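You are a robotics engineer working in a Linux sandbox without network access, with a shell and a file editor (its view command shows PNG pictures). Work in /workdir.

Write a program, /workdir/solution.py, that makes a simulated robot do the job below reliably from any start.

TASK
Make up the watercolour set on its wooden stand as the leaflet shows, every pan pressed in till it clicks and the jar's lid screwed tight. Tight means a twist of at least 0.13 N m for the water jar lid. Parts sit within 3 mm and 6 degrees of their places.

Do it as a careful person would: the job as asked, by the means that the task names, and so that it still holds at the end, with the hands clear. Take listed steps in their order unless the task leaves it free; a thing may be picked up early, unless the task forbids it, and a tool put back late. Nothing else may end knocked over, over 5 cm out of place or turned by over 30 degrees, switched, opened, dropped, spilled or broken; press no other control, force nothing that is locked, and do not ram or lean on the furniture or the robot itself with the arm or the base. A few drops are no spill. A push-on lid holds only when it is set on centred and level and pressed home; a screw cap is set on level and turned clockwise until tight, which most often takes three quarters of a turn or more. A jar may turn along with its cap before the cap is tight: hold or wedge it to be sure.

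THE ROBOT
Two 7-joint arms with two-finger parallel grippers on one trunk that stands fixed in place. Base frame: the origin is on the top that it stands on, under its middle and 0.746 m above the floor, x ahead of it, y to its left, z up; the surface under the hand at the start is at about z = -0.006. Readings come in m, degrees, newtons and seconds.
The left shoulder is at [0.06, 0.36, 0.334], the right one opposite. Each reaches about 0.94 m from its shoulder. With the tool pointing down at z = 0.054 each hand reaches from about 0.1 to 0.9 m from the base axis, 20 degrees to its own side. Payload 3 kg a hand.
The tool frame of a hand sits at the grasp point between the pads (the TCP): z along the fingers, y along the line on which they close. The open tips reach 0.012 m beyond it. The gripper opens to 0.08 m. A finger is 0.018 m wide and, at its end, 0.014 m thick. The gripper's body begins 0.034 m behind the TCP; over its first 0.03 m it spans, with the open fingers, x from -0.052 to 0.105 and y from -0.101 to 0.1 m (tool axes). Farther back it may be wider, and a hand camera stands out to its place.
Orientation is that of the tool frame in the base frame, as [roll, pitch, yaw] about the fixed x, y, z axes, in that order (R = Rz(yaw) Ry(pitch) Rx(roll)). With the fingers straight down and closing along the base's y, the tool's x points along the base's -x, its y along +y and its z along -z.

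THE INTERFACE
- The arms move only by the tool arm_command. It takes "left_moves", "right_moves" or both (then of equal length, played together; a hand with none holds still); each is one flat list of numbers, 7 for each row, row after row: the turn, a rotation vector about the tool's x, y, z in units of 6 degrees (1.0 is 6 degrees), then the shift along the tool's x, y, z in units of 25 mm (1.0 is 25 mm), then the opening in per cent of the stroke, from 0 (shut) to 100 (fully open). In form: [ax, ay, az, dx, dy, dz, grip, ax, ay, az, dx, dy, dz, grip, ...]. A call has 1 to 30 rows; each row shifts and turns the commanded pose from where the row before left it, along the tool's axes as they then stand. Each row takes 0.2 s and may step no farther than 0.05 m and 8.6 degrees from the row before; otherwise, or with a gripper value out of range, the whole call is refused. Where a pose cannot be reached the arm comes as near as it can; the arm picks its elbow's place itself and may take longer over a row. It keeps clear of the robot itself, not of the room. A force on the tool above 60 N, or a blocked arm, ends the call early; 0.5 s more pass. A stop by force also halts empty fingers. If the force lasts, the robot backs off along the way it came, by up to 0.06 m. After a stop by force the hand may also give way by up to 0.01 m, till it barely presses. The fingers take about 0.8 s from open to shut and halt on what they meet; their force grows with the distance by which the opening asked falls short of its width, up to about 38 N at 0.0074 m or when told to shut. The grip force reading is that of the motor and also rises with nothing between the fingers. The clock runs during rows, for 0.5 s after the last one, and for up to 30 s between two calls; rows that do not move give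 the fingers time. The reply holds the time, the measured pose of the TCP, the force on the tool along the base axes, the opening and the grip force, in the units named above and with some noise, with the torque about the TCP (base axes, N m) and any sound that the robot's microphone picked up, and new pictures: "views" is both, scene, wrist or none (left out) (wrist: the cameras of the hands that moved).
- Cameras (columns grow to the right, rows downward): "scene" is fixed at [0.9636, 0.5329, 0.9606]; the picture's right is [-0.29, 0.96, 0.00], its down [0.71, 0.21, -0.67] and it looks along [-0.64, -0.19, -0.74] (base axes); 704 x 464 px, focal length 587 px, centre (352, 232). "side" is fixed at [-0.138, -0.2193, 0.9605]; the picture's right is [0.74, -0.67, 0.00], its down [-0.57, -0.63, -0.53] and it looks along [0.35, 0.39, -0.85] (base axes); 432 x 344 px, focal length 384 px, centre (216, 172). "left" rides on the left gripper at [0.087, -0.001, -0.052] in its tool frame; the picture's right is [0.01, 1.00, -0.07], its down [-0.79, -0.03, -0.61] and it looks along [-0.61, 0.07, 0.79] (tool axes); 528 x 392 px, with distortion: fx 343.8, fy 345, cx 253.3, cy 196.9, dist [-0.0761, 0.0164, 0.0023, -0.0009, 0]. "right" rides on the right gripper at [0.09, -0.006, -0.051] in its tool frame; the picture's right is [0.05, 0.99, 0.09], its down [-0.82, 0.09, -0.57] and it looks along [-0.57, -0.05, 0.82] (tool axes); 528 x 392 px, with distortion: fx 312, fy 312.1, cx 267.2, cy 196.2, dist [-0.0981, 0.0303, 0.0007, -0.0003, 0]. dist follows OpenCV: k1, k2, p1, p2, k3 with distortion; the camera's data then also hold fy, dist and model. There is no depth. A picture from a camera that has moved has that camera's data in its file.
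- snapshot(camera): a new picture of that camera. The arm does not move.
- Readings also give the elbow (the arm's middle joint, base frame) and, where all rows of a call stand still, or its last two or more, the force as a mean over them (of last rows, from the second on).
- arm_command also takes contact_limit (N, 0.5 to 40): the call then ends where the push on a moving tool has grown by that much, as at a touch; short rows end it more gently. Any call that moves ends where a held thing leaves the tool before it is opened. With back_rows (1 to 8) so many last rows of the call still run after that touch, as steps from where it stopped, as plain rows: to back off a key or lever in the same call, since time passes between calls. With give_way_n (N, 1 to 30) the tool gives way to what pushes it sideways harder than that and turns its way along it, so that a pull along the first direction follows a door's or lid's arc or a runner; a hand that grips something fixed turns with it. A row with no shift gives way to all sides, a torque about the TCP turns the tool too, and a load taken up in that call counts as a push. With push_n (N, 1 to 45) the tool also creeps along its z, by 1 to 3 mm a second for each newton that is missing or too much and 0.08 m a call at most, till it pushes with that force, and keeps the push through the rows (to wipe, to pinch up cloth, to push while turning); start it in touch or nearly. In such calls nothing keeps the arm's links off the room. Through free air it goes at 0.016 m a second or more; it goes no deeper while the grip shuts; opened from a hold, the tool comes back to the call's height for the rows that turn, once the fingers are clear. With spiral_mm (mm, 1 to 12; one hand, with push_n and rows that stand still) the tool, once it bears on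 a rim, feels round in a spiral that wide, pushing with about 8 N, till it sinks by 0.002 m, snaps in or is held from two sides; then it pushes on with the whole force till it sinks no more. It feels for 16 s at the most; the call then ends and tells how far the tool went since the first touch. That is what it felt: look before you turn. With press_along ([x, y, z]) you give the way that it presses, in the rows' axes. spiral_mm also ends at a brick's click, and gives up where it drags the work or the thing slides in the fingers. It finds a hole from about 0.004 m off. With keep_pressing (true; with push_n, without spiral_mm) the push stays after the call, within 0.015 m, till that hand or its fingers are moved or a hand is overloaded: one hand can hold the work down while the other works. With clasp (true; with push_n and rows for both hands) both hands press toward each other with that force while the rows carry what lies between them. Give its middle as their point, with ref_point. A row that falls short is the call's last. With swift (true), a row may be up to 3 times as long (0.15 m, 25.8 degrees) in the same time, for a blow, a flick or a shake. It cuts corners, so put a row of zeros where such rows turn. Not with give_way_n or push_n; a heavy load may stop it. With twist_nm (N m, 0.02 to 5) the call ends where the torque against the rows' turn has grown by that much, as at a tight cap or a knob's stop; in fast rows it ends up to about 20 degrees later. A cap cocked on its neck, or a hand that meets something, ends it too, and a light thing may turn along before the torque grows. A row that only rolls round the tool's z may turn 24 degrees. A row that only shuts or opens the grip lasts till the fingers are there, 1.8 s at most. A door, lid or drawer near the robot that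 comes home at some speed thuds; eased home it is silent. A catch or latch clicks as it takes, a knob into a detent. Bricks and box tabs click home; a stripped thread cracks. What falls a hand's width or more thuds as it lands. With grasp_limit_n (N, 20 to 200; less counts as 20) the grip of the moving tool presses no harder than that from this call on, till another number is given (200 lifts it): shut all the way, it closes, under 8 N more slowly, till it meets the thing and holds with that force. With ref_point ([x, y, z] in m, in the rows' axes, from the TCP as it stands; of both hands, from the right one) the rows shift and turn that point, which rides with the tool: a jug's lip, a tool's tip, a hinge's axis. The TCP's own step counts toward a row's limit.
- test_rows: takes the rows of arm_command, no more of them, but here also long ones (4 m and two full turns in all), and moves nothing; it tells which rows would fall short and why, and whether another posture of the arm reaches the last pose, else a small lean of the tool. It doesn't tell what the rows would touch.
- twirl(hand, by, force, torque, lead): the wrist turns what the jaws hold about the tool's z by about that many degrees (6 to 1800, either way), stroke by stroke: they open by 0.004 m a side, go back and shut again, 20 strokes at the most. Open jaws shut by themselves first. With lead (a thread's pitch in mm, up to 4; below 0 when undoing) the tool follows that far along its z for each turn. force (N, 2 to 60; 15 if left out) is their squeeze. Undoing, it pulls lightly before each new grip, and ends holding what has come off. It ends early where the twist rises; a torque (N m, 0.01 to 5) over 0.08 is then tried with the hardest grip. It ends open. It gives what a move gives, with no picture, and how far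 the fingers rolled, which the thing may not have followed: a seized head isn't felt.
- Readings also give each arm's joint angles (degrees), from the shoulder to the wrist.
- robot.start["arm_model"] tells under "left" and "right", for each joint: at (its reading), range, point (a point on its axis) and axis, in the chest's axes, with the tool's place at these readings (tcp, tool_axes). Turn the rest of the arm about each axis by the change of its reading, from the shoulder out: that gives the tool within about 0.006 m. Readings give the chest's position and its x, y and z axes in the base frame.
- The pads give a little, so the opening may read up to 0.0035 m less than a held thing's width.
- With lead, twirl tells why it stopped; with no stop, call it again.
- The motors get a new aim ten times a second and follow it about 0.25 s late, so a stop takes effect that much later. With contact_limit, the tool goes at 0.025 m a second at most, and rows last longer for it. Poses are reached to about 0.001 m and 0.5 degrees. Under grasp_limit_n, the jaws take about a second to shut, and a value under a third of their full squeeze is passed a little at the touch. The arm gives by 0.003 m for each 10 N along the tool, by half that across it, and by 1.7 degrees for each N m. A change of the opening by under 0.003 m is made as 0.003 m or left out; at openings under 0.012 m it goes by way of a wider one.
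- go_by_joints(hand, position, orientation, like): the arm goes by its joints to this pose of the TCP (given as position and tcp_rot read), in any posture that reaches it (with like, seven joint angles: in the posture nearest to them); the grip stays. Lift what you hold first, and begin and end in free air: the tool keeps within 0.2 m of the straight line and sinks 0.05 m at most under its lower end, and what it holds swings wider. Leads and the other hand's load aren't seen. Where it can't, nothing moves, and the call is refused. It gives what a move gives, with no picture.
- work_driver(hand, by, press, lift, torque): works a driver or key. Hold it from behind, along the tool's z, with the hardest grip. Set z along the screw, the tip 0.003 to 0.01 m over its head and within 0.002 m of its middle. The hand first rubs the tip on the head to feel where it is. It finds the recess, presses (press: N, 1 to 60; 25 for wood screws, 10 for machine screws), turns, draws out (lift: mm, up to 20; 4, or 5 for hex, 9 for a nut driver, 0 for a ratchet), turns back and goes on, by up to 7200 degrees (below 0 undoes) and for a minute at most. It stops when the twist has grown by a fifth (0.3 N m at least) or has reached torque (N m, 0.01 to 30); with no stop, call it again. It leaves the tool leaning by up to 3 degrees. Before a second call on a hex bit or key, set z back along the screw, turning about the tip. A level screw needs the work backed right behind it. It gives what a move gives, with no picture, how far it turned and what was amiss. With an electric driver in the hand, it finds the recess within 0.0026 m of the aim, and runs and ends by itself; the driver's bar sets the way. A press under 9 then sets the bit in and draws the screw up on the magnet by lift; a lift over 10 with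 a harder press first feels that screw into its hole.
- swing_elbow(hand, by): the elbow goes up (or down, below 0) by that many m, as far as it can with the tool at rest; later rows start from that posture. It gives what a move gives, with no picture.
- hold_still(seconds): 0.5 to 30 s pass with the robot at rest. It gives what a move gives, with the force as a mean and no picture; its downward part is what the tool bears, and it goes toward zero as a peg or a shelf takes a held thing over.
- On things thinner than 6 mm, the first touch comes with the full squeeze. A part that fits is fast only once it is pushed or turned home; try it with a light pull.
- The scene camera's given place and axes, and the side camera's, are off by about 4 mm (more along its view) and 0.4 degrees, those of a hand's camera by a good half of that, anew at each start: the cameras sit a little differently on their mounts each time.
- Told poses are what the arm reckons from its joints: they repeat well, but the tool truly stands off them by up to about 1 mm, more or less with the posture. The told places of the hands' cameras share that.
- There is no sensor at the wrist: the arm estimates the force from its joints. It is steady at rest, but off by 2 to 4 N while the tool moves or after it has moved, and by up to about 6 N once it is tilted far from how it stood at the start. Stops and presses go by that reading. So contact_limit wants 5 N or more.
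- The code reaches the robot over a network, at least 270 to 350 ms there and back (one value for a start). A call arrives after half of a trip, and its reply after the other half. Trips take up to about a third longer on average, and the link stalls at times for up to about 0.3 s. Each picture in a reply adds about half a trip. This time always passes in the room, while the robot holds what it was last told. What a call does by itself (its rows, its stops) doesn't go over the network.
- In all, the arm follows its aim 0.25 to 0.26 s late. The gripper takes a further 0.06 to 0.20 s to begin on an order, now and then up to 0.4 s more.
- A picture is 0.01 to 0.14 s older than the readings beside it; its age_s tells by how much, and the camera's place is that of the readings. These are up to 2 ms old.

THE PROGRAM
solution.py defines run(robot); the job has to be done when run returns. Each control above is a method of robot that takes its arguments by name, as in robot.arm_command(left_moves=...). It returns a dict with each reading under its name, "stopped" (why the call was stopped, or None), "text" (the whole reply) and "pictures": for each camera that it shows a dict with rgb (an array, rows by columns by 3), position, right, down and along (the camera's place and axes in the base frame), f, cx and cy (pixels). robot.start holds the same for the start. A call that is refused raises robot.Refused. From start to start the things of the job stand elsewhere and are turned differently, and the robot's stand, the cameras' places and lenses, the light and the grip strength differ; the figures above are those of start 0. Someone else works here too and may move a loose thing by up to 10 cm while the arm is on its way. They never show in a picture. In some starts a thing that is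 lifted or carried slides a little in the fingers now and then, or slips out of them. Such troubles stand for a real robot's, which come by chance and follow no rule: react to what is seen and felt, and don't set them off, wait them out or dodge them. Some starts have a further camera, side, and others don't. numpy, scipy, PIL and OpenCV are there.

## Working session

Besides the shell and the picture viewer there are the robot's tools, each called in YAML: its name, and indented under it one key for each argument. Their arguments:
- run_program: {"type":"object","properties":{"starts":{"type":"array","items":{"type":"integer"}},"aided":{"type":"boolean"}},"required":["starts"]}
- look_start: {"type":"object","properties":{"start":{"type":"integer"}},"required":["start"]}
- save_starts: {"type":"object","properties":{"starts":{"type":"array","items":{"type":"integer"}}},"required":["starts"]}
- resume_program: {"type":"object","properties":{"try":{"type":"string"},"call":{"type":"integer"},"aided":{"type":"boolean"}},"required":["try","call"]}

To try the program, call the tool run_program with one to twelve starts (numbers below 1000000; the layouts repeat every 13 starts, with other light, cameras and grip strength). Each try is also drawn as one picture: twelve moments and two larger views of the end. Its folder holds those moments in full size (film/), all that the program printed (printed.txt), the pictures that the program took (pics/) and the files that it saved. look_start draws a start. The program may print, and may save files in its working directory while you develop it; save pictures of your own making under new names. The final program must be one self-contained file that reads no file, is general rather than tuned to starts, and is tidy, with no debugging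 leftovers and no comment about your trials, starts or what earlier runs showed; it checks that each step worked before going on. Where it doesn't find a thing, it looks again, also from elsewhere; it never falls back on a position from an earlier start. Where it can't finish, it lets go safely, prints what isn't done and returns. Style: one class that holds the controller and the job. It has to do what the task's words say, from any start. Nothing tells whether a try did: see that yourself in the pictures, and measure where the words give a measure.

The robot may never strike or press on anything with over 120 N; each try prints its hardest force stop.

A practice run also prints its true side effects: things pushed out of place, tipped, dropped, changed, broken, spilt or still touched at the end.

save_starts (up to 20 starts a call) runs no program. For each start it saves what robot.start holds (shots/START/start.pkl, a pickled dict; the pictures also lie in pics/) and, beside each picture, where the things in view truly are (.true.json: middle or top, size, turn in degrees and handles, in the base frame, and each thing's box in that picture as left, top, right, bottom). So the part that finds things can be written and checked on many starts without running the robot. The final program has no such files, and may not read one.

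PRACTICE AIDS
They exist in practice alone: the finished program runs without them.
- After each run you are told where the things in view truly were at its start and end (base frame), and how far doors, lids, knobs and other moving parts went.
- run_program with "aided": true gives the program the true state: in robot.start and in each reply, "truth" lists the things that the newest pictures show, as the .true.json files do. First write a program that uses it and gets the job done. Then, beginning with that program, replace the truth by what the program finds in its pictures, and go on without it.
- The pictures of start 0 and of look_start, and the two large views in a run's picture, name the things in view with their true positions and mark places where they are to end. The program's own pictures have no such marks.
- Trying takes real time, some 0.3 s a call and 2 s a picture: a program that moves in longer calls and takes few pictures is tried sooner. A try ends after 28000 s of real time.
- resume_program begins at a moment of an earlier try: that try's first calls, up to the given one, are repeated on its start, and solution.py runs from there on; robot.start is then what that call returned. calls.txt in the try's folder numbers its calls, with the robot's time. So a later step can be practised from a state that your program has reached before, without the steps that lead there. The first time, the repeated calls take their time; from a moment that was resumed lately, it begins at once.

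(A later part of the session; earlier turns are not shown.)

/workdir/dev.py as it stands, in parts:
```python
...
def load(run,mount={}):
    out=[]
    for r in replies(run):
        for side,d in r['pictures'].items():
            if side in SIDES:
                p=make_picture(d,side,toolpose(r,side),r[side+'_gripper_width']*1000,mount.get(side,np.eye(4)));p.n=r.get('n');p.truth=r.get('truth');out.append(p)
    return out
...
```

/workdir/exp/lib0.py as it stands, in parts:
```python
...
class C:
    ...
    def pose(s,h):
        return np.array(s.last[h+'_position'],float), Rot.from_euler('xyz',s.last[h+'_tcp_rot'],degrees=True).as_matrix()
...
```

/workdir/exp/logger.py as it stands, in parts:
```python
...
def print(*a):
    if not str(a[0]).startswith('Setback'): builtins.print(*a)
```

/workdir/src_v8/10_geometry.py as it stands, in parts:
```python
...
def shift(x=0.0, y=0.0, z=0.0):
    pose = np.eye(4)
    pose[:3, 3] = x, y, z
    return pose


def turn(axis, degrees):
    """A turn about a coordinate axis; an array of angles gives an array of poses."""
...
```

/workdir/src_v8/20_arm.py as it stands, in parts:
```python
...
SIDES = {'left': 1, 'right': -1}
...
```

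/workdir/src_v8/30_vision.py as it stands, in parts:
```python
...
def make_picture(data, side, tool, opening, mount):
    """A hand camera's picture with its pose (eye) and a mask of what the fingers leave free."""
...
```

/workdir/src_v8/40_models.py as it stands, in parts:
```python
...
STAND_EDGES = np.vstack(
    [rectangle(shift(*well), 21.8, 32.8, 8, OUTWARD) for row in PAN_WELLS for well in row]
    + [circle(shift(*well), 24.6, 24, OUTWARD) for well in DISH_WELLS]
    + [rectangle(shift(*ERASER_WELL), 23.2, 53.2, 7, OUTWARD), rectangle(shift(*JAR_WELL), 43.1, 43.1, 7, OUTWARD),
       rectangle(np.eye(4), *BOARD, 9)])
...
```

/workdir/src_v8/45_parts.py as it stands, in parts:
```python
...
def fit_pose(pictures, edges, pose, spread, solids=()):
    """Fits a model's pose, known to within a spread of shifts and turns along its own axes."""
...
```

run_program:
  starts: [245,246,247,248,249,250,251,252,253,254,255,256]

```text
start 245: the program ran to its end; ended at 1401 s after 655 calls; force stops 0; side effects: none; picture: runs/040_start245/film.png
truly, at the start (base frame, m): wooden paint stand middle [0.312, -0.083, 0.01], turned -85.0 degrees; mixing dish middle [0.105, -0.22, 0.004], turned 28.0 degrees; mixing dish middle [0.215, -0.358, 0.004], turned 17.0 degrees; square water jar middle [0.302, -0.496, 0.018], turned -114.0 degrees; block eraser middle [0.309, -0.316, 0.002], turned 13.0 degrees; red round brush middle [0.515, -0.39, 0.015], turned -82.0 degrees; blue wash brush middle [0.432, -0.402, 0.015], turned -82.0 degrees; yellow sketching pencil middle [0.473, -0.394, 0.015], turned -82.0 degrees; white paint pan middle [0.265, 0.17, 0.009], turned -104.0 degrees; yellow paint pan middle [0.212, 0.241, 0.009], turned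 -104.0 degrees; orange paint pan middle [0.346, 0.209, 0.009], turned -104.0 degrees; red paint pan middle [0.292, 0.28, 0.009], turned -104.0 degrees; pink paint pan middle [0.238, 0.351, 0.009], turned -104.0 degrees; purple paint pan middle [0.372, 0.319, 0.009], turned -104.0 degrees; blue paint pan middle [0.198, 0.187, 0.009], turned -104.0 degrees; grey paint pan middle [0.279, 0.225, 0.009], turned -104.0 degrees
truly, at the end (base frame, m): wooden paint stand middle [0.313, -0.082, 0.01], turned -86.0 degrees; mixing dish middle [0.251, -0.211, 0.016], turned -37.0 degrees; mixing dish middle [0.317, -0.204, 0.016], turned -48.0 degrees; square water jar middle [0.388, -0.199, 0.03], turned -87.0 degrees; block eraser middle [0.274, -0.139, 0.015], turned -85.0 degrees; red round brush middle [0.341, -0.02, 0.025], turned -86.0 degrees; blue wash brush middle [0.368, -0.019, 0.025], turned -86.0 degrees; yellow sketching pencil middle [0.396, -0.015, 0.025], turned -86.0 degrees; white paint pan middle [0.289, 0.055, 0.015], turned 94.0 degrees; yellow paint pan middle [0.291, 0.027, 0.015], turned -86.0 degrees; orange paint pan middle [0.294, 0.0, 0.015], turned -86.0 degrees; red paint pan middle [0.296, -0.028, 0.015], turned 94.0 degrees; pink paint pan middle [0.298, -0.056, 0.015], turned -86.0 degrees; purple paint pan middle [0.3, -0.084, 0.015], turned -86.0 degrees; blue paint pan middle [0.231, 0.051, 0.015], turned -86.0 degrees; grey paint pan middle [0.233, 0.023, 0.015], turned -86.0 degrees
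The watercolour set is made up.

start 246: the program ran to its end; ended at 1470 s after 677 calls; force stops 0; side effects: none; picture: runs/040_start246/film.png
truly, at the start (base frame, m): wooden paint stand middle [0.352, -0.086, 0.011], turned -91.0 degrees; mixing dish middle [0.166, -0.287, 0.005], turned -21.0 degrees; mixing dish middle [0.179, -0.379, 0.005], turned 3.0 degrees; square water jar middle [0.214, -0.496, 0.018], turned -62.0 degrees; block eraser middle [0.259, -0.333, 0.004], turned -29.0 degrees; red round brush middle [0.439, -0.395, 0.015], turned -91.0 degrees; blue wash brush middle [0.358, -0.394, 0.015], turned -91.0 degrees; yellow sketching pencil middle [0.398, -0.393, 0.015], turned -91.0 degrees; white paint pan middle [0.321, 0.187, 0.01], turned -74.0 degrees; yellow paint pan middle [0.248, 0.218, 0.01], turned -74.0 degrees; orange paint pan middle [0.366, 0.252, 0.01], turned -74.0 degrees; red paint pan middle [0.293, 0.283, 0.01], turned -74.0 degrees; pink paint pan middle [0.221, 0.314, 0.01], turned -74.0 degrees; purple paint pan middle [0.338, 0.348, 0.01], turned -74.0 degrees; blue paint pan middle [0.262, 0.17, 0.01], turned -74.0 degrees; grey paint pan middle [0.307, 0.235, 0.01], turned -74.0 degrees
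truly, at the end (base frame, m): wooden paint stand middle [0.352, -0.086, 0.011], turned -91.0 degrees; mixing dish middle [0.343, -0.203, 0.017], turned -101.0 degrees; mixing dish middle [0.282, -0.202, 0.017], turned 157.0 degrees; square water jar middle [0.413, -0.205, 0.03], turned -3.0 degrees; block eraser middle [0.311, -0.135, 0.016], turned -91.0 degrees; red round brush middle [0.384, -0.029, 0.025], turned -91.0 degrees; blue wash brush middle [0.411, -0.03, 0.025], turned -91.0 degrees; yellow sketching pencil middle [0.437, -0.03, 0.025], turned -91.0 degrees; white paint pan middle [0.343, 0.048, 0.015], turned -91.0 degrees; yellow paint pan middle [0.342, 0.021, 0.015], turned -91.0 degrees; orange paint pan middle [0.342, -0.006, 0.015], turned -91.0 degrees; red paint pan middle [0.341, -0.033, 0.015], turned -91.0 degrees; pink paint pan middle [0.34, -0.059, 0.015], turned -92.0 degrees; purple paint pan middle [0.34, -0.086, 0.015], turned -92.0 degrees; blue paint pan middle [0.286, 0.049, 0.015], turned -91.0 degrees; grey paint pan middle [0.286, 0.023, 0.015], turned -91.0 degrees
Setback: no hand gets at the white dish.
Setback: no hand gets at the white dish.
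Setback: no hand gets at the white dish.
The watercolour set is made up.

start 247: the program ran to its end; ended at 1465 s after 657 calls; force stops 0; side effects: none; picture: runs/040_start247/film.png
truly, at the start (base frame, m): wooden paint stand middle [0.308, 0.179, 0.01], turned -92.0 degrees; mixing dish middle [0.15, 0.067, 0.003], turned 21.0 degrees; mixing dish middle [0.197, -0.031, 0.003], turned 23.0 degrees; square water jar middle [0.113, -0.09, 0.017], turned -96.0 degrees; block eraser middle [0.318, -0.064, 0.002], turned 20.0 degrees; red round brush middle [0.485, -0.137, 0.014], turned -83.0 degrees; blue wash brush middle [0.405, -0.146, 0.014], turned -83.0 degrees; yellow sketching pencil middle [0.445, -0.139, 0.014], turned -83.0 degrees; white paint pan middle [0.276, 0.436, 0.009], turned -110.0 degrees; yellow paint pan middle [0.23, 0.513, 0.009], turned -110.0 degrees; grey paint pan middle [0.295, 0.489, 0.009], turned -110.0 degrees; red paint pan middle [0.314, 0.542, 0.009], turned -110.0 degrees; pink paint pan middle [0.268, 0.619, 0.009], turned -110.0 degrees; green paint pan middle [0.333, 0.596, 0.009], turned -110.0 degrees; blue paint pan middle [0.211, 0.459, 0.009], turned -110.0 degrees; teal paint pan middle [0.341, 0.413, 0.009], turned -110.0 degrees
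truly, at the end (base frame, m): wooden paint stand middle [0.338, 0.164, 0.01], turned -92.0 degrees; mixing dish middle [0.265, 0.049, 0.015], turned 8.0 degrees; mixing dish middle [0.328, 0.048, 0.015], turned 31.0 degrees; square water jar middle [0.396, 0.045, 0.029], turned -93.0 degrees; block eraser middle [0.296, 0.116, 0.014], turned 88.0 degrees; red round brush middle [0.372, 0.22, 0.024], turned -92.0 degrees; blue wash brush middle [0.399, 0.219, 0.024], turned -92.0 degrees; yellow sketching pencil middle [0.425, 0.22, 0.024], turned -92.0 degrees; white paint pan middle [0.331, 0.299, 0.014], turned 88.0 degrees; yellow paint pan middle [0.33, 0.272, 0.014], turned -92.0 degrees; grey paint pan middle [0.329, 0.245, 0.014], turned 87.0 degrees; red paint pan middle [0.328, 0.218, 0.014], turned 87.0 degrees; pink paint pan middle [0.327, 0.191, 0.014], turned 87.0 degrees; green paint pan middle [0.326, 0.164, 0.014], turned -92.0 degrees; blue paint pan middle [0.275, 0.301, 0.014], turned -92.0 degrees; teal paint pan middle [0.273, 0.274, 0.014], turned -92.0 degrees
Setback: the orange pan is no longer there.
The watercolour set is made up.

start 248: the program ran to its end; ended at 1191 s after 546 calls; force stops 0; side effects: none; picture: runs/040_start248/film.png
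truly, at the start (base frame, m): wooden paint stand middle [0.342, -0.155, 0.009], turned -87.0 degrees; mixing dish middle [0.204, -0.336, 0.002], turned 5.0 degrees; mixing dish middle [0.225, -0.42, 0.002], turned -12.0 degrees; square water jar middle [0.269, -0.572, 0.016], turned -54.0 degrees; block eraser middle [0.327, -0.389, 0.001], turned -22.0 degrees; red round brush middle [0.511, -0.479, 0.013], turned -88.0 degrees; blue wash brush middle [0.428, -0.482, 0.013], turned -88.0 degrees; yellow sketching pencil middle [0.469, -0.478, 0.013], turned -88.0 degrees; white paint pan middle [0.293, 0.11, 0.008], turned -63.0 degrees; yellow paint pan middle [0.215, 0.128, 0.008], turned -63.0 degrees; orange paint pan middle [0.326, 0.184, 0.008], turned -63.0 degrees; red paint pan middle [0.247, 0.201, 0.008], turned -63.0 degrees; pink paint pan middle [0.169, 0.219, 0.008], turned -63.0 degrees; green paint pan middle [0.225, 0.247, 0.008], turned -63.0 degrees; blue paint pan middle [0.238, 0.082, 0.008], turned -63.0 degrees; grey paint pan middle [0.27, 0.156, 0.008], turned -63.0 degrees
truly, at the end (base frame, m): wooden paint stand middle [0.342, -0.158, 0.009], turned -87.0 degrees; mixing dish middle [0.278, -0.282, 0.015], turned 45.0 degrees; mixing dish middle [0.342, -0.279, 0.015], turned 31.0 degrees; square water jar middle [0.413, -0.275, 0.029], turned 1.0 degrees; block eraser middle [0.303, -0.212, 0.014], turned 93.0 degrees; red round brush middle [0.371, -0.098, 0.023], turned -87.0 degrees; blue wash brush middle [0.398, -0.096, 0.023], turned -87.0 degrees; yellow sketching pencil middle [0.425, -0.094, 0.023], turned -87.0 degrees; white paint pan middle [0.322, -0.022, 0.013], turned -87.0 degrees; yellow paint pan middle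 [0.323, -0.049, 0.013], turned -87.0 degrees; orange paint pan middle [0.325, -0.077, 0.013], turned -87.0 degrees; red paint pan middle [0.326, -0.104, 0.013], turned -87.0 degrees; pink paint pan middle [0.328, -0.132, 0.013], turned 93.0 degrees; green paint pan middle [0.329, -0.159, 0.013], turned -87.0 degrees; blue paint pan middle [0.264, -0.025, 0.013], turned -87.0 degrees; grey paint pan middle [0.265, -0.052, 0.013], turned -87.0 degrees
Setback: the pink pan is no longer there.
The watercolour set is made up.

start 249: the program ran to its end; ended at 1541 s after 707 calls; force stops 0; side effects: none; picture: runs/040_start249/film.png
truly, at the start (base frame, m): wooden paint stand middle [0.282, -0.175, 0.016], turned -87.0 degrees; mixing dish middle [0.186, -0.388, 0.009], turned 3.0 degrees; mixing dish middle [0.228, -0.464, 0.009], turned 6.0 degrees; square water jar middle [0.218, -0.552, 0.023], turned -60.0 degrees; block eraser middle [0.344, -0.386, 0.008], turned 12.0 degrees; red round brush middle [0.515, -0.443, 0.02], turned -61.0 degrees; blue wash brush middle [0.442, -0.484, 0.02], turned -61.0 degrees; yellow sketching pencil middle [0.477, -0.462, 0.02], turned -61.0 degrees; white paint pan middle [0.231, 0.062, 0.014], turned -91.0 degrees; yellow paint pan middle [0.161, 0.121, 0.014], turned -91.0 degrees; grey paint pan middle [0.232, 0.12, 0.014], turned -91.0 degrees; red paint pan middle [0.233, 0.178, 0.014], turned -91.0 degrees; pink paint pan middle [0.163, 0.237, 0.014], turned -91.0 degrees; green paint pan middle [0.234, 0.236, 0.014], turned -91.0 degrees; blue paint pan middle [0.16, 0.063, 0.014], turned -91.0 degrees; teal paint pan middle [0.302, 0.06, 0.014], turned -91.0 degrees
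truly, at the end (base frame, m): wooden paint stand middle [0.282, -0.175, 0.016], turned -87.0 degrees; mixing dish middle [0.284, -0.296, 0.022], turned -19.0 degrees; mixing dish middle [0.218, -0.3, 0.022], turned 21.0 degrees; square water jar middle [0.355, -0.292, 0.036], turned 2.0 degrees; block eraser middle [0.243, -0.23, 0.021], turned -87.0 degrees; red round brush middle [0.31, -0.113, 0.031], turned -87.0 degrees; blue wash brush middle [0.338, -0.113, 0.031], turned -87.0 degrees; yellow sketching pencil middle [0.364, -0.11, 0.031], turned -87.0 degrees; white paint pan middle [0.261, -0.037, 0.02], turned -87.0 degrees; yellow paint pan middle [0.262, -0.065, 0.02], turned -87.0 degrees; grey paint pan middle [0.264, -0.093, 0.02], turned -87.0 degrees; red paint pan middle [0.266, -0.121, 0.02], turned 93.0 degrees; pink paint pan middle [0.267, -0.148, 0.02], turned -87.0 degrees; green paint pan middle [0.269, -0.176, 0.02], turned -87.0 degrees; blue paint pan middle [0.202, -0.041, 0.02], turned -86.0 degrees; teal paint pan middle [0.204, -0.068, 0.02], turned -87.0 degrees
The watercolour set is made up.

start 250: the program ran to its end; ended at 1704 s after 759 calls; force stops 1, the hardest at 64 N; side effects: none; picture: runs/040_start250/film.png
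truly, at the start (base frame, m): wooden paint stand middle [0.35, -0.157, 0.014], turned -88.0 degrees; mixing dish middle [0.203, -0.392, 0.007], turned 9.0 degrees; mixing dish middle [0.211, -0.472, 0.007], turned 2.0 degrees; square water jar middle [0.136, -0.505, 0.021], turned -90.0 degrees; block eraser middle [0.292, -0.392, 0.006], turned 24.0 degrees; red round brush middle [0.457, -0.474, 0.018], turned -85.0 degrees; blue wash brush middle [0.377, -0.48, 0.018], turned -85.0 degrees; yellow sketching pencil middle [0.417, -0.475, 0.018], turned -85.0 degrees; white paint pan middle [0.273, 0.094, 0.012], turned -76.0 degrees; yellow paint pan middle [0.2, 0.128, 0.012], turned -76.0 degrees; grey paint pan middle [0.26, 0.143, 0.012], turned -76.0 degrees; red paint pan middle [0.248, 0.193, 0.012], turned -76.0 degrees; pink paint pan middle [0.175, 0.227, 0.012], turned -76.0 degrees; green paint pan middle [0.235, 0.242, 0.012], turned -76.0 degrees; blue paint pan middle [0.212, 0.078, 0.012], turned -76.0 degrees; teal paint pan middle [0.333, 0.109, 0.012], turned -76.0 degrees
truly, at the end (base frame, m): wooden paint stand middle [0.294, -0.142, 0.014], turned -87.0 degrees; mixing dish middle [0.295, -0.259, 0.019], turned 43.0 degrees; mixing dish middle [0.232, -0.262, 0.019], turned 54.0 degrees; square water jar middle [0.363, -0.255, 0.033], turned 91.0 degrees; block eraser middle [0.256, -0.193, 0.018], turned -87.0 degrees; red round brush middle [0.323, -0.084, 0.028], turned -87.0 degrees; blue wash brush middle [0.348, -0.082, 0.028], turned -87.0 degrees; yellow sketching pencil middle [0.375, -0.08, 0.028], turned -87.0 degrees; white paint pan middle [0.276, -0.01, 0.018], turned -87.0 degrees; yellow paint pan middle [0.277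, -0.037, 0.018], turned -87.0 degrees; grey paint pan middle [0.278, -0.063, 0.018], turned -87.0 degrees; red paint pan middle [0.28, -0.09, 0.018], turned -87.0 degrees; pink paint pan middle [0.281, -0.116, 0.018], turned 93.0 degrees; green paint pan middle [0.282, -0.143, 0.018], turned -87.0 degrees; blue paint pan middle [0.22, -0.013, 0.018], turned -87.0 degrees; teal paint pan middle [0.221, -0.039, 0.018], turned -87.0 degrees
Setback: the orange pan slipped out of the grip.
Setback: the purple pan slipped out of the grip.
Setback: the pale pink eraser slipped out of the grip.
The watercolour set is made up.

start 251: the program ran to its end; ended at 1472 s after 689 calls; force stops 0; side effects: none; picture: runs/040_start251/film.png
truly, at the start (base frame, m): wooden paint stand middle [0.319, 0.111, 0.017], turned -89.0 degrees; mixing dish middle [0.111, -0.084, 0.01], turned -12.0 degrees; mixing dish middle [0.184, -0.178, 0.01], turned -31.0 degrees; square water jar middle [0.101, -0.161, 0.024], turned -84.0 degrees; block eraser middle [0.291, -0.146, 0.009], turned -32.0 degrees; red round brush middle [0.514, -0.224, 0.021], turned -118.0 degrees; blue wash brush middle [0.439, -0.183, 0.021], turned -118.0 degrees; yellow sketching pencil middle [0.477, -0.202, 0.021], turned -118.0 degrees; white paint pan middle [0.329, 0.349, 0.015], turned -85.0 degrees; yellow paint pan middle [0.255, 0.399, 0.015], turned -85.0 degrees; grey paint pan middle [0.324, 0.405, 0.015], turned -85.0 degrees; red paint pan middle [0.319, 0.461, 0.015], turned -85.0 degrees; pink paint pan middle [0.245, 0.511, 0.015], turned -85.0 degrees; orange paint pan middle [0.393, 0.411, 0.015], turned -85.0 degrees; blue paint pan middle [0.261, 0.342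, 0.015], turned -85.0 degrees; green paint pan middle [0.314, 0.518, 0.015], turned -85.0 degrees
truly, at the end (base frame, m): wooden paint stand middle [0.319, 0.111, 0.017], turned -89.0 degrees; mixing dish middle [0.316, -0.013, 0.022], turned -69.0 degrees; mixing dish middle [0.251, -0.015, 0.022], turned -87.0 degrees; square water jar middle [0.389, -0.012, 0.037], turned -1.0 degrees; block eraser middle [0.278, 0.057, 0.021], turned 91.0 degrees; red round brush middle [0.351, 0.172, 0.032], turned -89.0 degrees; blue wash brush middle [0.379, 0.172, 0.032], turned -89.0 degrees; yellow sketching pencil middle [0.406, 0.174, 0.032], turned -89.0 degrees; white paint pan middle [0.303, 0.252, 0.021], turned -89.0 degrees; yellow paint pan middle [0.304, 0.223, 0.021], turned -89.0 degrees; grey paint pan middle [0.304, 0.195, 0.021], turned -89.0 degrees; red paint pan middle [0.305, 0.167, 0.021], turned 91.0 degrees; pink paint pan middle [0.306, 0.138, 0.021], turned 90.0 degrees; orange paint pan middle [0.306, 0.11, 0.021], turned -89.0 degrees; blue paint pan middle [0.244, 0.25, 0.021], turned -89.0 degrees; green paint pan middle [0.244, 0.222, 0.021], turned 91.0 degrees
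Setback: the purple pan is no longer there.
The watercolour set is made up.

start 252: the program ran to its end; ended at 1282 s after 614 calls; force stops 0; side effects: none; picture: runs/040_start252/film.png
truly, at the start (base frame, m): wooden paint stand middle [0.243, -0.157, 0.007], turned -92.0 degrees; mixing dish middle [0.234, -0.384, 0.0], turned -1.0 degrees; mixing dish middle [0.16, -0.463, 0.0], turned -9.0 degrees; square water jar middle [0.232, -0.573, 0.014], turned -68.0 degrees; block eraser middle [0.297, -0.431, -0.001], turned -18.0 degrees; red round brush middle [0.574, -0.388, 0.011], turned -80.0 degrees; blue wash brush middle [0.493, -0.403, 0.011], turned -80.0 degrees; yellow sketching pencil middle [0.533, -0.393, 0.011], turned -80.0 degrees; white paint pan middle [0.291, 0.119, 0.006], turned -64.0 degrees; yellow paint pan middle [0.214, 0.136, 0.006], turned -64.0 degrees; grey paint pan middle [0.269, 0.164, 0.006], turned -64.0 degrees; red paint pan middle [0.247, 0.209, 0.006], turned -64.0 degrees; pink paint pan middle [0.169, 0.227, 0.006], turned -64.0 degrees; orange paint pan middle [0.324, 0.191, 0.006], turned -64.0 degrees; blue paint pan middle [0.236, 0.091, 0.006], turned -64.0 degrees; green paint pan middle [0.224, 0.254, 0.006], turned -64.0 degrees
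truly, at the end (base frame, m): wooden paint stand middle [0.243, -0.157, 0.007], turned -92.0 degrees; mixing dish middle [0.17, -0.273, 0.013], turned 19.0 degrees; mixing dish middle [0.234, -0.276, 0.013], turned 83.0 degrees; square water jar middle [0.304, -0.279, 0.027], turned -4.0 degrees; block eraser middle [0.2, -0.206, 0.012], turned 88.0 degrees; red round brush middle [0.277, -0.1, 0.022], turned -92.0 degrees; blue wash brush middle [0.305, -0.1, 0.022], turned -92.0 degrees; yellow sketching pencil middle [0.332, -0.101, 0.022], turned -92.0 degrees; white paint pan middle [0.236, -0.02, 0.011], turned -92.0 degrees; yellow paint pan middle [0.235, -0.047, 0.011], turned -92.0 degrees; grey paint pan middle [0.234, -0.075, 0.011], turned -92.0 degrees; red paint pan middle [0.233, -0.102, 0.011], turned 88.0 degrees; pink paint pan middle [0.232, -0.129, 0.011], turned 88.0 degrees; orange paint pan middle [0.231, -0.157, 0.011], turned -92.0 degrees; blue paint pan middle [0.178, -0.018, 0.011], turned -92.0 degrees; green paint pan middle [0.177, -0.045, 0.011], turned 88.0 degrees
The watercolour set is made up.

start 253: the program ran to its end; ended at 1505 s after 691 calls; force stops 0; side effects: none; picture: runs/040_start253/film.png
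truly, at the start (base frame, m): wooden paint stand middle [0.265, 0.2, 0.01], turned -84.0 degrees; mixing dish middle [0.181, -0.022, 0.003], turned -16.0 degrees; mixing dish middle [0.1, -0.091, 0.003], turned 11.0 degrees; square water jar middle [0.182, -0.118, 0.017], turned -52.0 degrees; block eraser middle [0.306, -0.056, 0.002], turned 25.0 degrees; red round brush middle [0.469, -0.077, 0.014], turned -92.0 degrees; blue wash brush middle [0.385, -0.073, 0.014], turned -92.0 degrees; yellow sketching pencil middle [0.427, -0.073, 0.014], turned -92.0 degrees; white paint pan middle [0.238, 0.433, 0.009], turned -81.0 degrees; yellow paint pan middle [0.166, 0.475, 0.009], turned -81.0 degrees; orange paint pan middle [0.293, 0.495, 0.009], turned -81.0 degrees; red paint pan middle [0.221, 0.537, 0.009], turned -81.0 degrees; pink paint pan middle [0.15, 0.579, 0.009], turned -81.0 degrees; green paint pan middle [0.213, 0.588, 0.009], turned -81.0 degrees; blue paint pan middle [0.174, 0.423, 0.009], turned -81.0 degrees; grey paint pan middle [0.23, 0.485, 0.009], turned -81.0 degrees
truly, at the end (base frame, m): wooden paint stand middle [0.297, 0.188, 0.01], turned -84.0 degrees; mixing dish middle [0.303, 0.066, 0.015], turned -16.0 degrees; mixing dish middle [0.238, 0.06, 0.015], turned 41.0 degrees; square water jar middle [0.375, 0.073, 0.03], turned -176.0 degrees; block eraser middle [0.26, 0.131, 0.014], turned -85.0 degrees; red round brush middle [0.324, 0.251, 0.024], turned -84.0 degrees; blue wash brush middle [0.351, 0.253, 0.024], turned -84.0 degrees; yellow sketching pencil middle [0.377, 0.257, 0.024], turned -84.0 degrees; white paint pan middle [0.271, 0.325, 0.014], turned -84.0 degrees; yellow paint pan middle [0.274, 0.297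, 0.014], turned 95.0 degrees; orange paint pan middle [0.276, 0.269, 0.014], turned -84.0 degrees; red paint pan middle [0.279, 0.242, 0.014], turned 96.0 degrees; pink paint pan middle [0.282, 0.214, 0.014], turned 96.0 degrees; green paint pan middle [0.284, 0.186, 0.014], turned -84.0 degrees; blue paint pan middle [0.212, 0.319, 0.014], turned -85.0 degrees; grey paint pan middle [0.215, 0.291, 0.014], turned 95.0 degrees
The watercolour set is made up.

start 254: the program ran to its end; ended at 1469 s after 664 calls; force stops 0; side effects: none; picture: runs/040_start254/film.png
truly, at the start (base frame, m): wooden paint stand middle [0.308, -0.163, 0.008], turned -97.0 degrees; mixing dish middle [0.184, -0.391, 0.001], turned -2.0 degrees; mixing dish middle [0.229, -0.468, 0.001], turned -2.0 degrees; square water jar middle [0.302, -0.583, 0.015], turned -101.0 degrees; block eraser middle [0.286, -0.393, 0.0], turned 7.0 degrees; red round brush middle [0.461, -0.517, 0.012], turned -98.0 degrees; blue wash brush middle [0.376, -0.505, 0.012], turned -98.0 degrees; yellow sketching pencil middle [0.419, -0.509, 0.012], turned -98.0 degrees; white paint pan middle [0.272, 0.1, 0.007], turned -93.0 degrees; yellow paint pan middle [0.213, 0.155, 0.007], turned -93.0 degrees; grey paint pan middle [0.275, 0.151, 0.007], turned -93.0 degrees; red paint pan middle [0.278, 0.201, 0.007], turned -93.0 degrees; pink paint pan middle [0.219, 0.256, 0.007], turned -93.0 degrees; green paint pan middle [0.281, 0.252, 0.007], turned -93.0 degrees; blue paint pan middle [0.21, 0.104, 0.007], turned -93.0 degrees; teal paint pan middle [0.334, 0.097, 0.007], turned -93.0 degrees
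truly, at the end (base frame, m): wooden paint stand middle [0.308, -0.163, 0.008], turned -97.0 degrees; mixing dish middle [0.288, -0.285, 0.014], turned -47.0 degrees; mixing dish middle [0.223, -0.278, 0.014], turned -18.0 degrees; square water jar middle [0.36, -0.294, 0.028], turned -97.0 degrees; block eraser middle [0.26, -0.211, 0.013], turned 83.0 degrees; red round brush middle [0.349, -0.107, 0.023], turned -97.0 degrees; blue wash brush middle [0.376, -0.11, 0.023], turned -97.0 degrees; yellow sketching pencil middle [0.404, -0.112, 0.023], turned -97.0 degrees; white paint pan middle [0.312, -0.021, 0.012], turned 83.0 degrees; yellow paint pan middle [0.309, -0.049, 0.012], turned -97.0 degrees; grey paint pan middle [0.305, -0.077, 0.012], turned -97.0 degrees; red paint pan middle [0.302, -0.106, 0.012], turned -97.0 degrees; pink paint pan middle [0.299, -0.134, 0.012], turned 83.0 degrees; green paint pan middle [0.295, -0.162, 0.012], turned -97.0 degrees; blue paint pan middle [0.253, -0.014, 0.012], turned -97.0 degrees; teal paint pan middle [0.249, -0.042, 0.012], turned -96.0 degrees
Setback: the green pan slipped out of the grip.
Setback: the red pan is no longer there.
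The watercolour set is made up.

start 255: the program ran to its end; ended at 1431 s after 624 calls; force stops 0; side effects: none; picture: runs/040_start255/film.png
truly, at the start (base frame, m): wooden paint stand middle [0.253, 0.217, 0.006], turned -135.0 degrees; mixing dish middle [0.016, 0.137, 0.0], turned -16.0 degrees; mixing dish middle [0.075, 0.065, 0.0], turned -68.0 degrees; square water jar middle [-0.089, 0.03, 0.013], turned -162.0 degrees; block eraser middle [0.145, -0.003, -0.001], turned -53.0 degrees; red round brush middle [0.188, -0.195, 0.01], turned -167.0 degrees; blue wash brush middle [0.17, -0.12, 0.01], turned -167.0 degrees; yellow sketching pencil middle [0.181, -0.157, 0.01], turned -167.0 degrees; white paint pan middle [0.359, 0.45, 0.005], turned -147.0 degrees; yellow paint pan middle [0.367, 0.528, 0.005], turned -147.0 degrees; teal paint pan middle [0.393, 0.399, 0.005], turned -147.0 degrees; red paint pan middle [0.442, 0.505, 0.005], turned -147.0 degrees; pink paint pan middle [0.451, 0.583, 0.005], turned -147.0 degrees; purple paint pan middle [0.518, 0.481, 0.005], turned -147.0 degrees; blue paint pan middle [0.325, 0.501, 0.005], turned -147.0 degrees; green paint pan middle [0.484, 0.532, 0.005], turned -147.0 degrees
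truly, at the end (base frame, m): wooden paint stand middle [0.252, 0.216, 0.006], turned -135.0 degrees; mixing dish middle [0.17, 0.141, 0.011], turned 49.0 degrees; mixing dish middle [0.126, 0.183, 0.011], turned -75.0 degrees; square water jar middle [0.216, 0.093, 0.025], turned 45.0 degrees; block eraser middle [0.19, 0.21, 0.01], turned -134.0 degrees; red round brush middle [0.313, 0.234, 0.02], turned -135.0 degrees; blue wash brush middle [0.331, 0.216, 0.02], turned -135.0 degrees; yellow sketching pencil middle [0.348, 0.198, 0.02], turned -135.0 degrees; white paint pan middle [0.335, 0.316, 0.01], turned -135.0 degrees; yellow paint pan middle [0.316, 0.297, 0.01], turned -135.0 degrees; teal paint pan middle [0.298, 0.279, 0.01], turned -135.0 degrees; red paint pan middle [0.28, 0.261, 0.01], turned -135.0 degrees; pink paint pan middle [0.262, 0.243, 0.01], turned -135.0 degrees; purple paint pan middle [0.244, 0.224, 0.01], turned -135.0 degrees; blue paint pan middle [0.296, 0.354, 0.01], turned -135.0 degrees; green paint pan middle [0.278, 0.336, 0.01], turned -135.0 degrees
Setback: the hand does not get there.
Setback: the hand does not get there.
Setback: the hand does not get there.
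Setback: the black pan is no longer there.
Setback: the arm has no clear way.
Setback: the arm has no clear way.
The watercolour set is made up.

start 256: the program ran to its end; ended at 1359 s after 650 calls; force stops 0; side effects: none; picture: runs/040_start256/film.png
truly, at the start (base frame, m): wooden paint stand middle [0.289, -0.155, 0.008], turned -92.0 degrees; mixing dish middle [0.074, -0.243, 0.001], turned 6.0 degrees; mixing dish middle [0.19, -0.392, 0.001], turned -25.0 degrees; square water jar middle [0.12, -0.468, 0.015], turned -97.0 degrees; block eraser middle [0.263, -0.414, 0.0], turned 7.0 degrees; red round brush middle [0.413, -0.47, 0.012], turned -94.0 degrees; blue wash brush middle [0.329, -0.465, 0.012], turned -94.0 degrees; yellow sketching pencil middle [0.37, -0.465, 0.012], turned -94.0 degrees; white paint pan middle [0.274, 0.113, 0.007], turned -107.0 degrees; yellow paint pan middle [0.223, 0.189, 0.007], turned -107.0 degrees; purple paint pan middle [0.393, 0.26, 0.007], turned -107.0 degrees; red paint pan middle [0.308, 0.225, 0.007], turned -107.0 degrees; pink paint pan middle [0.256, 0.301, 0.007], turned -107.0 degrees; orange paint pan middle [0.36, 0.148, 0.007], turned -107.0 degrees; blue paint pan middle [0.206, 0.133, 0.007], turned -107.0 degrees; teal paint pan middle [0.343, 0.092, 0.007], turned -107.0 degrees
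truly, at the end (base frame, m): wooden paint stand middle [0.29, -0.156, 0.008], turned -92.0 degrees; mixing dish middle [0.28, -0.278, 0.014], turned -138.0 degrees; mixing dish middle [0.215, -0.276, 0.014], turned 8.0 degrees; square water jar middle [0.351, -0.28, 0.028], turned 87.0 degrees; block eraser middle [0.245, -0.206, 0.013], turned 88.0 degrees; red round brush middle [0.325, -0.097, 0.023], turned -92.0 degrees; blue wash brush middle [0.351, -0.099, 0.023], turned -92.0 degrees; yellow sketching pencil middle [0.379, -0.1, 0.023], turned -92.0 degrees; white paint pan middle [0.282, -0.017, 0.012], turned -92.0 degrees; yellow paint pan middle [0.281, -0.045, 0.012], turned -92.0 degrees; purple paint pan middle [0.28, -0.072, 0.012], turned -92.0 degrees; red paint pan middle [0.279, -0.1, 0.012], turned 88.0 degrees; pink paint pan middle [0.278, -0.128, 0.012], turned -92.0 degrees; orange paint pan middle [0.277, -0.156, 0.012], turned -92.0 degrees; blue paint pan middle [0.224, -0.014, 0.012], turned -92.0 degrees; teal paint pan middle [0.223, -0.042, 0.012], turned -92.0 degrees
Setback: the orange pan slipped out of the grip.
The watercolour set is made up.
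```

```bash
cd /workdir && cp solution.py solution_v9_final.py && python - <<'E' | python tr.py
D={
245:(-86,[313,-82,251,-211,317,-204,388,-199,274,-139,341,-20,368,-19,396,-15,289,55,291,27,294,0,296,-28,298,-56,300,-84,231,51,233,23]),
246:(-91,[352,-86,343,-203,282,-202,413,-205,311,-135,384,-29,411,-30,437,-30,343,48,342,21,342,-6,341,-33,340,-59,340,-86,286,49,286,23]),
247:(-92,[338,164,265,49,328,48,396,45,296,116,372,220,399,219,425,220,331,299,330,272,329,245,328,218,327,191,326,164,275,301,273,274]),
248:(-87,[342,-158,278,-282,342,-279,413,-275,303,-212,371,-98,398,-96,425,-94,322,-22,323,-49,325,-77,326,-104,328,-132,329,-159,264,-25,265,-52]),
249:(-87,[282,-175,284,-296,218,-300,355,-292,243,-230,310,-113,338,-113,364,-110,261,-37,262,-65,264,-93,266,-121,267,-148,269,-176,202,-41,204,-68]),
250:(-87,[294,-142,295,-259,232,-262,363,-255,256,-193,323,-84,348,-82,375,-80,276,-10,277,-37,278,-63,280,-90,281,-116,282,-143,220,-13,221,-39]),
251:(-89,[319,111,316,-13,251,-15,389,-12,278,57,351,172,379,172,406,174,303,252,304,223,304,195,305,167,306,138,306,110,244,250,244,222]),
252:(-92,[243,-157,170,-273,234,-276,304,-279,200,-206,277,-100,305,-100,332,-101,236,-20,235,-47,234,-75,233,-102,232,-129,231,-157,178,-18,177,-45]),
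253:(-84,[297,188,303,66,238,60,375,73,260,131,324,251,351,253,377,257,271,325,274,297,276,269,279,242,282,214,284,186,212,319,215,291]),
254:(-97,[308,-163,288,-285,223,-278,360,-294,260,-211,349,-107,376,-110,404,-112,312,-21,309,-49,305,-77,302,-106,299,-134,295,-162,253,-14,249,-42]),
255:(-135,[252,216,170,141,126,183,216,93,190,210,313,234,331,216,348,198,335,316,316,297,298,279,280,261,262,243,244,224,296,354,278,336]),
256:(-92,[290,-156,280,-278,215,-276,351,-280,245,-206,325,-97,351,-99,379,-100,282,-17,281,-45,280,-72,279,-100,278,-128,277,-156,224,-14,223,-42])}
N=['stand','dish','dish','jar','eraser','round brush','wash brush','s pencil']+['pan']*8
for k,(a,v) in D.items(): print(f'{k}:',*[f'{n} [{x/1000}, {y/1000}, 0], turned {a}' for n,x,y in zip(N,v[::2],v[1::2])])
E
ls runs/040_start250 runs/040_start250/film; ls runs/040_start250/pics | wc -l; head -5 runs/040_start250/calls.txt | cut -c1-250; grep -n -i "stop" runs/040_start250/calls.txt | cut -c1-160 | head
```

```text
245: [312.62 -82.49 -85.63   1.05] others max 1.3 round[-0.8 -0.1] wash[ 0.3 -0. ] s[0.2 1.3]
246: [351.94 -85.91 -91.36   1.01] others max 1.1 round[-0.7 -1.2] wash[-0.3  0.1] s[0.8 0.3]
247: [337.87 164.51 -92.35   1.01] others max 1.0 round[ 0.2 -0.1] wash[0.  1.1] s[-0.3  1.3]
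248: [ 341.47 -158.09  -87.06    1.04] others max 0.5 round[-0.  -0.2] wash[-0.6  0.4] s[0.5 1. ]
249: [ 281.59 -174.68  -86.58    1.05] others max 0.8 round[-0.8 -1. ] wash[0.8 0.2] s[ 1.2 -0.4]
250: [ 294.15 -141.9   -87.31    1.  ] others max 1.0 round[ 0.1 -0.1] wash[-0.8 -0.7] s[0.2 0.8]
251: [319.15 110.86 -88.75   1.07] others max 0.8 round[-0.3 -0.5] wash[0.3 0.3] s[0.7 0.1]
252: [ 243.31 -156.54  -92.11    1.03] others max 0.6 round[ 0.3 -0.9] wash[-0.7  0.8] s[1.1 1.5]
253: [296.82 187.85 -84.48   1.05] others max 0.5 round[-1.  0.] wash[-0.4  0.3] s[-0.1 -0.3]
254: [ 308.19 -162.84  -96.76    1.07] others max 0.7 round[-0.   0.3] wash[-0.2  0.2] s[0.3 0.9]
255: [ 252.23  216.58 -134.96    0.97] others max 1.2 round[-0.5  0.1] wash[-0.5  0.7] s[1.9 0.7]
256: [ 289.68 -155.87  -92.18    1.05] others max 1.0 round[-0.9 -0.1] wash[ 0.1 -0.8] s[1.8 0.3]
runs/040_start250:
calls.txt
film
film.png
pics
printed.txt
solution.py

runs/040_start250/film:
00_0s.png
01_61s.png
02_93s.png
03_167s.png
04_272s.png
05_421s.png
06_581s.png
07_802s.png
08_987s.png
09_1218s.png
10_1424s.png
11_1704s.png
382
1 1.1 s arm_command
2 2.9 s arm_command
3 5.1 s go_by_joints
4 7.6 s go_by_joints
5 8.6 s arm_command
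```

View /workdir/runs/040_start250/film.png

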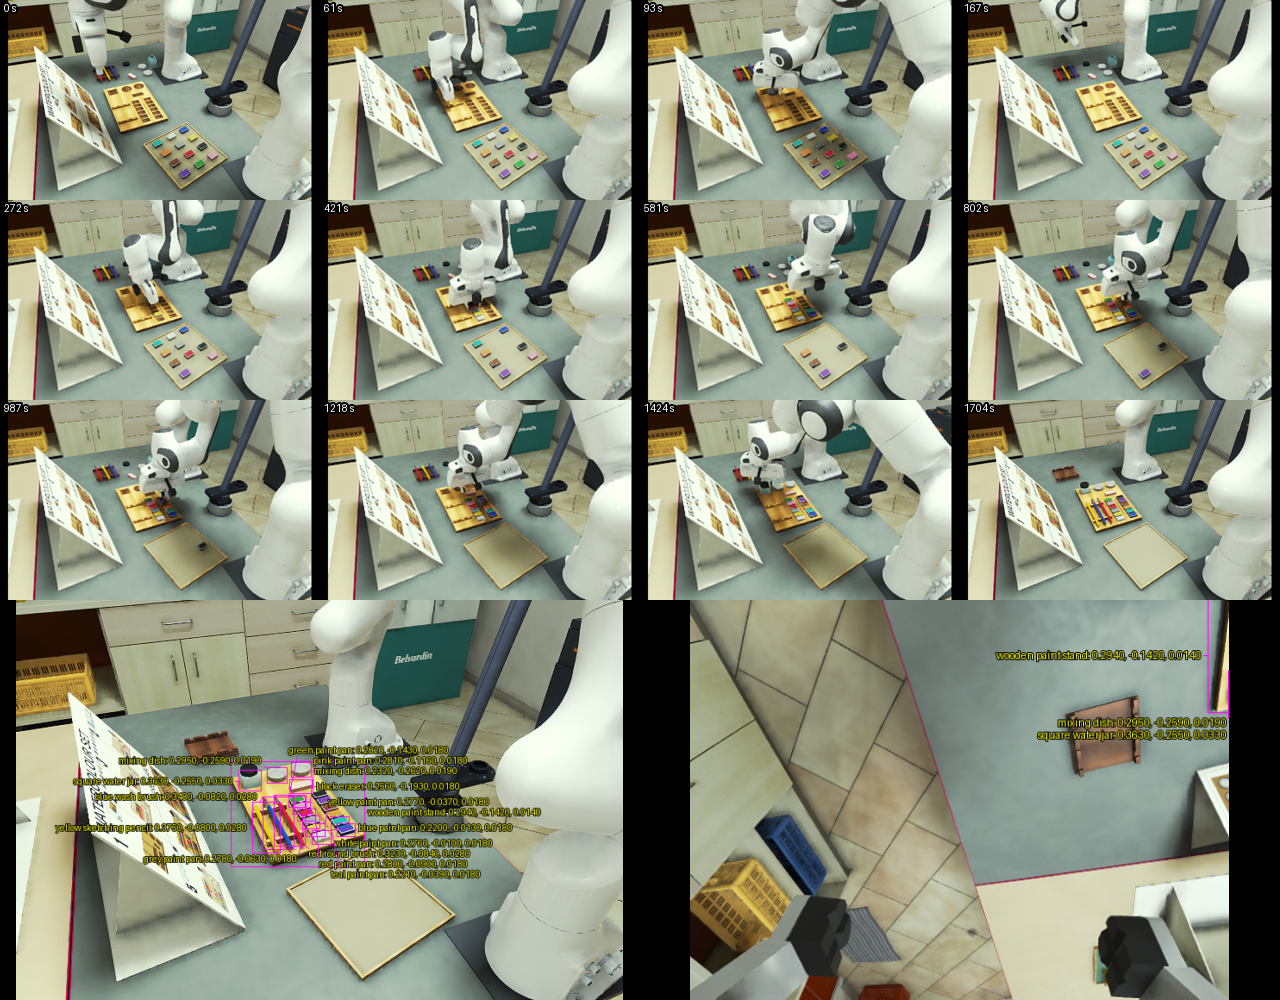

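```bash
cd /workdir && ls runs/040_start250/pics | sed -n '55,62p'; cat runs/040_start250/pics/$(ls runs/040_start250/pics | grep json | sed -n 30p) | tr -d ' \n' | cut -c1-600; echo; awk '$2>160 && $2<290 {printf "%s:%s:%s ", $1,$2,substr($4,1,2)}' runs/040_start250/calls.txt
```

```text
084_right.json
084_right.png
088_right.json
088_right.png
091_right.json
091_right.png
093_right.json
093_right.png
{"position":[0.213,0.0559,0.2159],"right":[-0.5215,0.8511,-0.0611],"down":[0.7713,0.5008,0.3928],"along":[0.3649,0.1578,-0.9176],"f":325.3,"cx":262.3,"cy":207.8,"fy":324.4,"dist":[-0.0835,0.0192,0.0004,-0.0012,0],"model":"radial","age_s":0.033}

59:162.9:go 60:164.0:ar 61:166.8:go 62:168.0:ar 63:180.7:go 64:184.5:go 65:186.3:ar 66:194.5:go 67:195.5:ar 68:198.3:go 69:199.4:ar 70:202.8:go 71:204.7:ar 72:206.9:ar 73:207.9:ar 74:210.0:ar 75:211.5:ar 76:213.5:ar 77:215.7:go 78:216.7:ar 79:219.1:ar 80:220.1:ar 81:222.1:ar 82:224.8:ar 83:226.3:ar 84:227.8:ar 85:229.3:ar 86:231.4:ar 87:232.4:ar 88:237.1:go 89:238.9:ar 90:240.6:ar 91:242.1:ar 92:243.6:ar 93:245.1:ar 94:246.6:ar 95:248.6:ar 96:252.0:go 97:253.5:ar 98:255.5:ar 99:256.6:ar 100:258.9:ar 101:260.5:ar 102:262.6:ar 103:265.4:go 104:266.4:ar 105:268.7:ar 106:269.8:ar 107:271.6:ar 108:274.4:ar 109:275.8:ar 110:277.3:ar 111:278.9:ar 112:281.2:ar 113:282.3:ar 114:286.1:go 115:288.2:ar 
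```

```bash
cd /workdir && cat > t21.py <<'E'
import sys,glob,cv2,json,numpy as np
r,a,b=sys.argv[1],int(sys.argv[2]),int(sys.argv[3]);ims=[]
for f in sorted(glob.glob(f'runs/{r}/pics/*.png')):
    n=int(f.split('/')[-1].split('_')[0])
    if a<=n<=b:
        im=cv2.resize(cv2.imread(f),(264,196),interpolation=3);p=json.load(open(f[:-3]+'json'))['position']
        cv2.putText(im,f'{n} '+','.join(str(round(x*1000)) for x in p),(3,14),0,.45,(0,255,0),1);ims.append(im)
ims+=[0*ims[0]]*(-len(ims)%5)
cv2.imwrite('v/a.png',np.vstack([np.hstack(ims[i:i+5]) for i in range(0,len(ims),5)]))
E
python t21.py 040_start250 40 103; ls runs/040_start250/pics | grep png | sed -n '18,40p' | tr '\n' ' '
```

```text
049_left.png 052_left.png 059_left.png 061_left.png 067_right.png 071_right.png 074_right.png 076_right.png 079_right.png 081_right.png 084_right.png 088_right.png 091_right.png 093_right.png 095_right.png 098_right.png 103_right.png 106_right.png 111_right.png 114_right.png 125_right.png 127_right.png 133_right.png 
```

View /workdir/v/a.png

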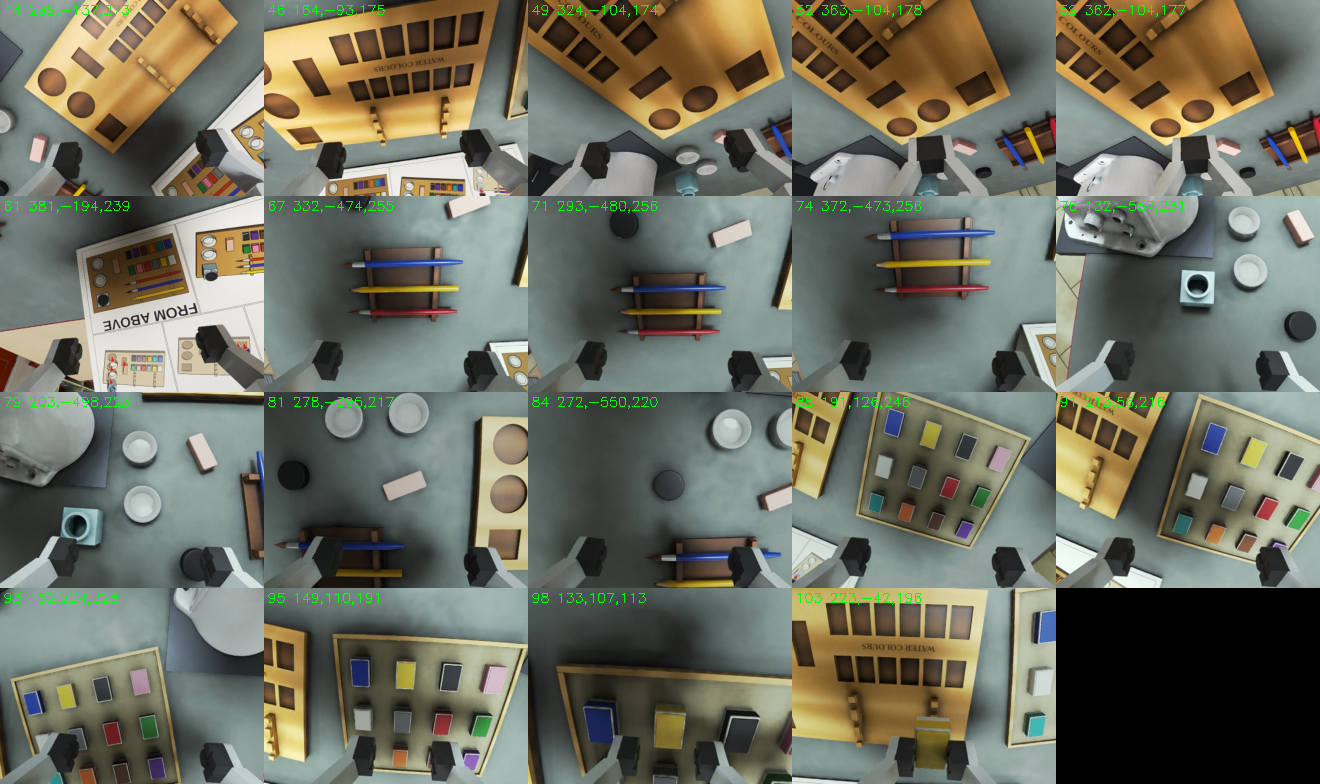

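```bash
cd /workdir && cat > t22.py <<'E'
from dev import *
import sys
r=sys.argv[1];stand=shift(350,-157,15.5)@turn(Z,-88);edges=STAND_EDGES;last=None
for k,f in enumerate(sorted(glob.glob(f'runs/{r}/pics/*.png'),key=lambda f:int(f.split('/')[-1].split('_')[0]))):
    n,side=f.split('/')[-1][:-4].split('_')
    if side not in SIDES or int(n)<20 or int(n)>160: continue
    d=json.load(open(f[:-3]+'json'));d['rgb']=cv2.imread(f)[...,::-1]
    p=make_picture(d,side,shift(0,0,2000),80,np.eye(4))
    fits=[fit_pose([p],edges,s,(4,4,3,.4,.4,1)) for s in (stand,shift(294,-142,15.5)@turn(Z,-87.3))]
    print(n,side[0],*[f'q{x.quality:.2f}/{x.count} {x.pose[:2,3].round()}' for x in fits if x.count>15])
E
OMP_NUM_THREADS=1 python t22.py 040_start250
```

```text
020 r q1.00/408 [ 350. -158.] q0.23/408 [ 294. -133.]
023 r q0.99/408 [ 351. -158.] q0.23/378 [ 293. -133.]
025 r q0.99/276 [ 349. -157.] q0.28/295 [ 292. -132.]
028 r q0.97/298 [ 351. -158.] q0.30/216 [ 294. -134.]
031 r q0.98/196 [ 352. -157.] q0.16/88 [ 295. -144.]
038 r q0.09/199 [ 352. -158.] q0.99/88 [ 295. -142.]
044 l q0.20/383 [ 351. -166.] q0.99/288 [ 294. -142.]
046 l q0.25/376 [ 350. -167.] q0.99/355 [ 292. -143.]
049 l q0.22/186 [ 348. -147.] q0.99/251 [ 294. -140.]
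052 l q0.20/271 [ 351. -164.] q0.99/252 [ 294. -140.]
059 l q0.21/271 [ 351. -164.] q0.99/252 [ 295. -140.]
061 l q0.00/20 [ 350. -157.]
067 r q0.33/33 [ 355. -156.]
071 r q0.35/48 [ 354. -156.]
074 r q0.25/20 [ 350. -155.]
076 r
079 r q0.65/23 [ 350. -159.]
081 r q0.19/95 [ 344. -151.] q0.88/103 [ 295. -144.]
084 r
088 r q0.45/55 [ 353. -165.] q1.00/67 [ 294. -141.]
091 r q0.45/120 [ 352. -166.] q0.99/114 [ 294. -141.]
093 r
095 r q0.20/74 [ 350. -154.] q0.99/80 [ 294. -142.]
098 r
103 r q0.29/280 [ 352. -166.] q0.95/267 [ 294. -142.]
106 r q0.20/199 [ 352. -158.] q0.92/212 [ 295. -142.]
111 r q0.19/197 [ 352. -157.] q0.93/212 [ 295. -142.]
114 r q0.27/280 [ 352. -167.] q0.93/272 [ 295. -142.]
125 r
127 r
133 r q0.20/403 [ 353. -166.] q0.92/353 [ 295. -143.]
135 r q0.16/184 [ 350. -151.] q0.93/202 [ 295. -142.]
141 r q0.18/184 [ 350. -152.] q0.94/202 [ 295. -143.]
143 r q0.18/405 [ 353. -166.] q0.87/354 [ 295. -143.]
154 r q1.00/17 [ 296. -141.]
157 r
```

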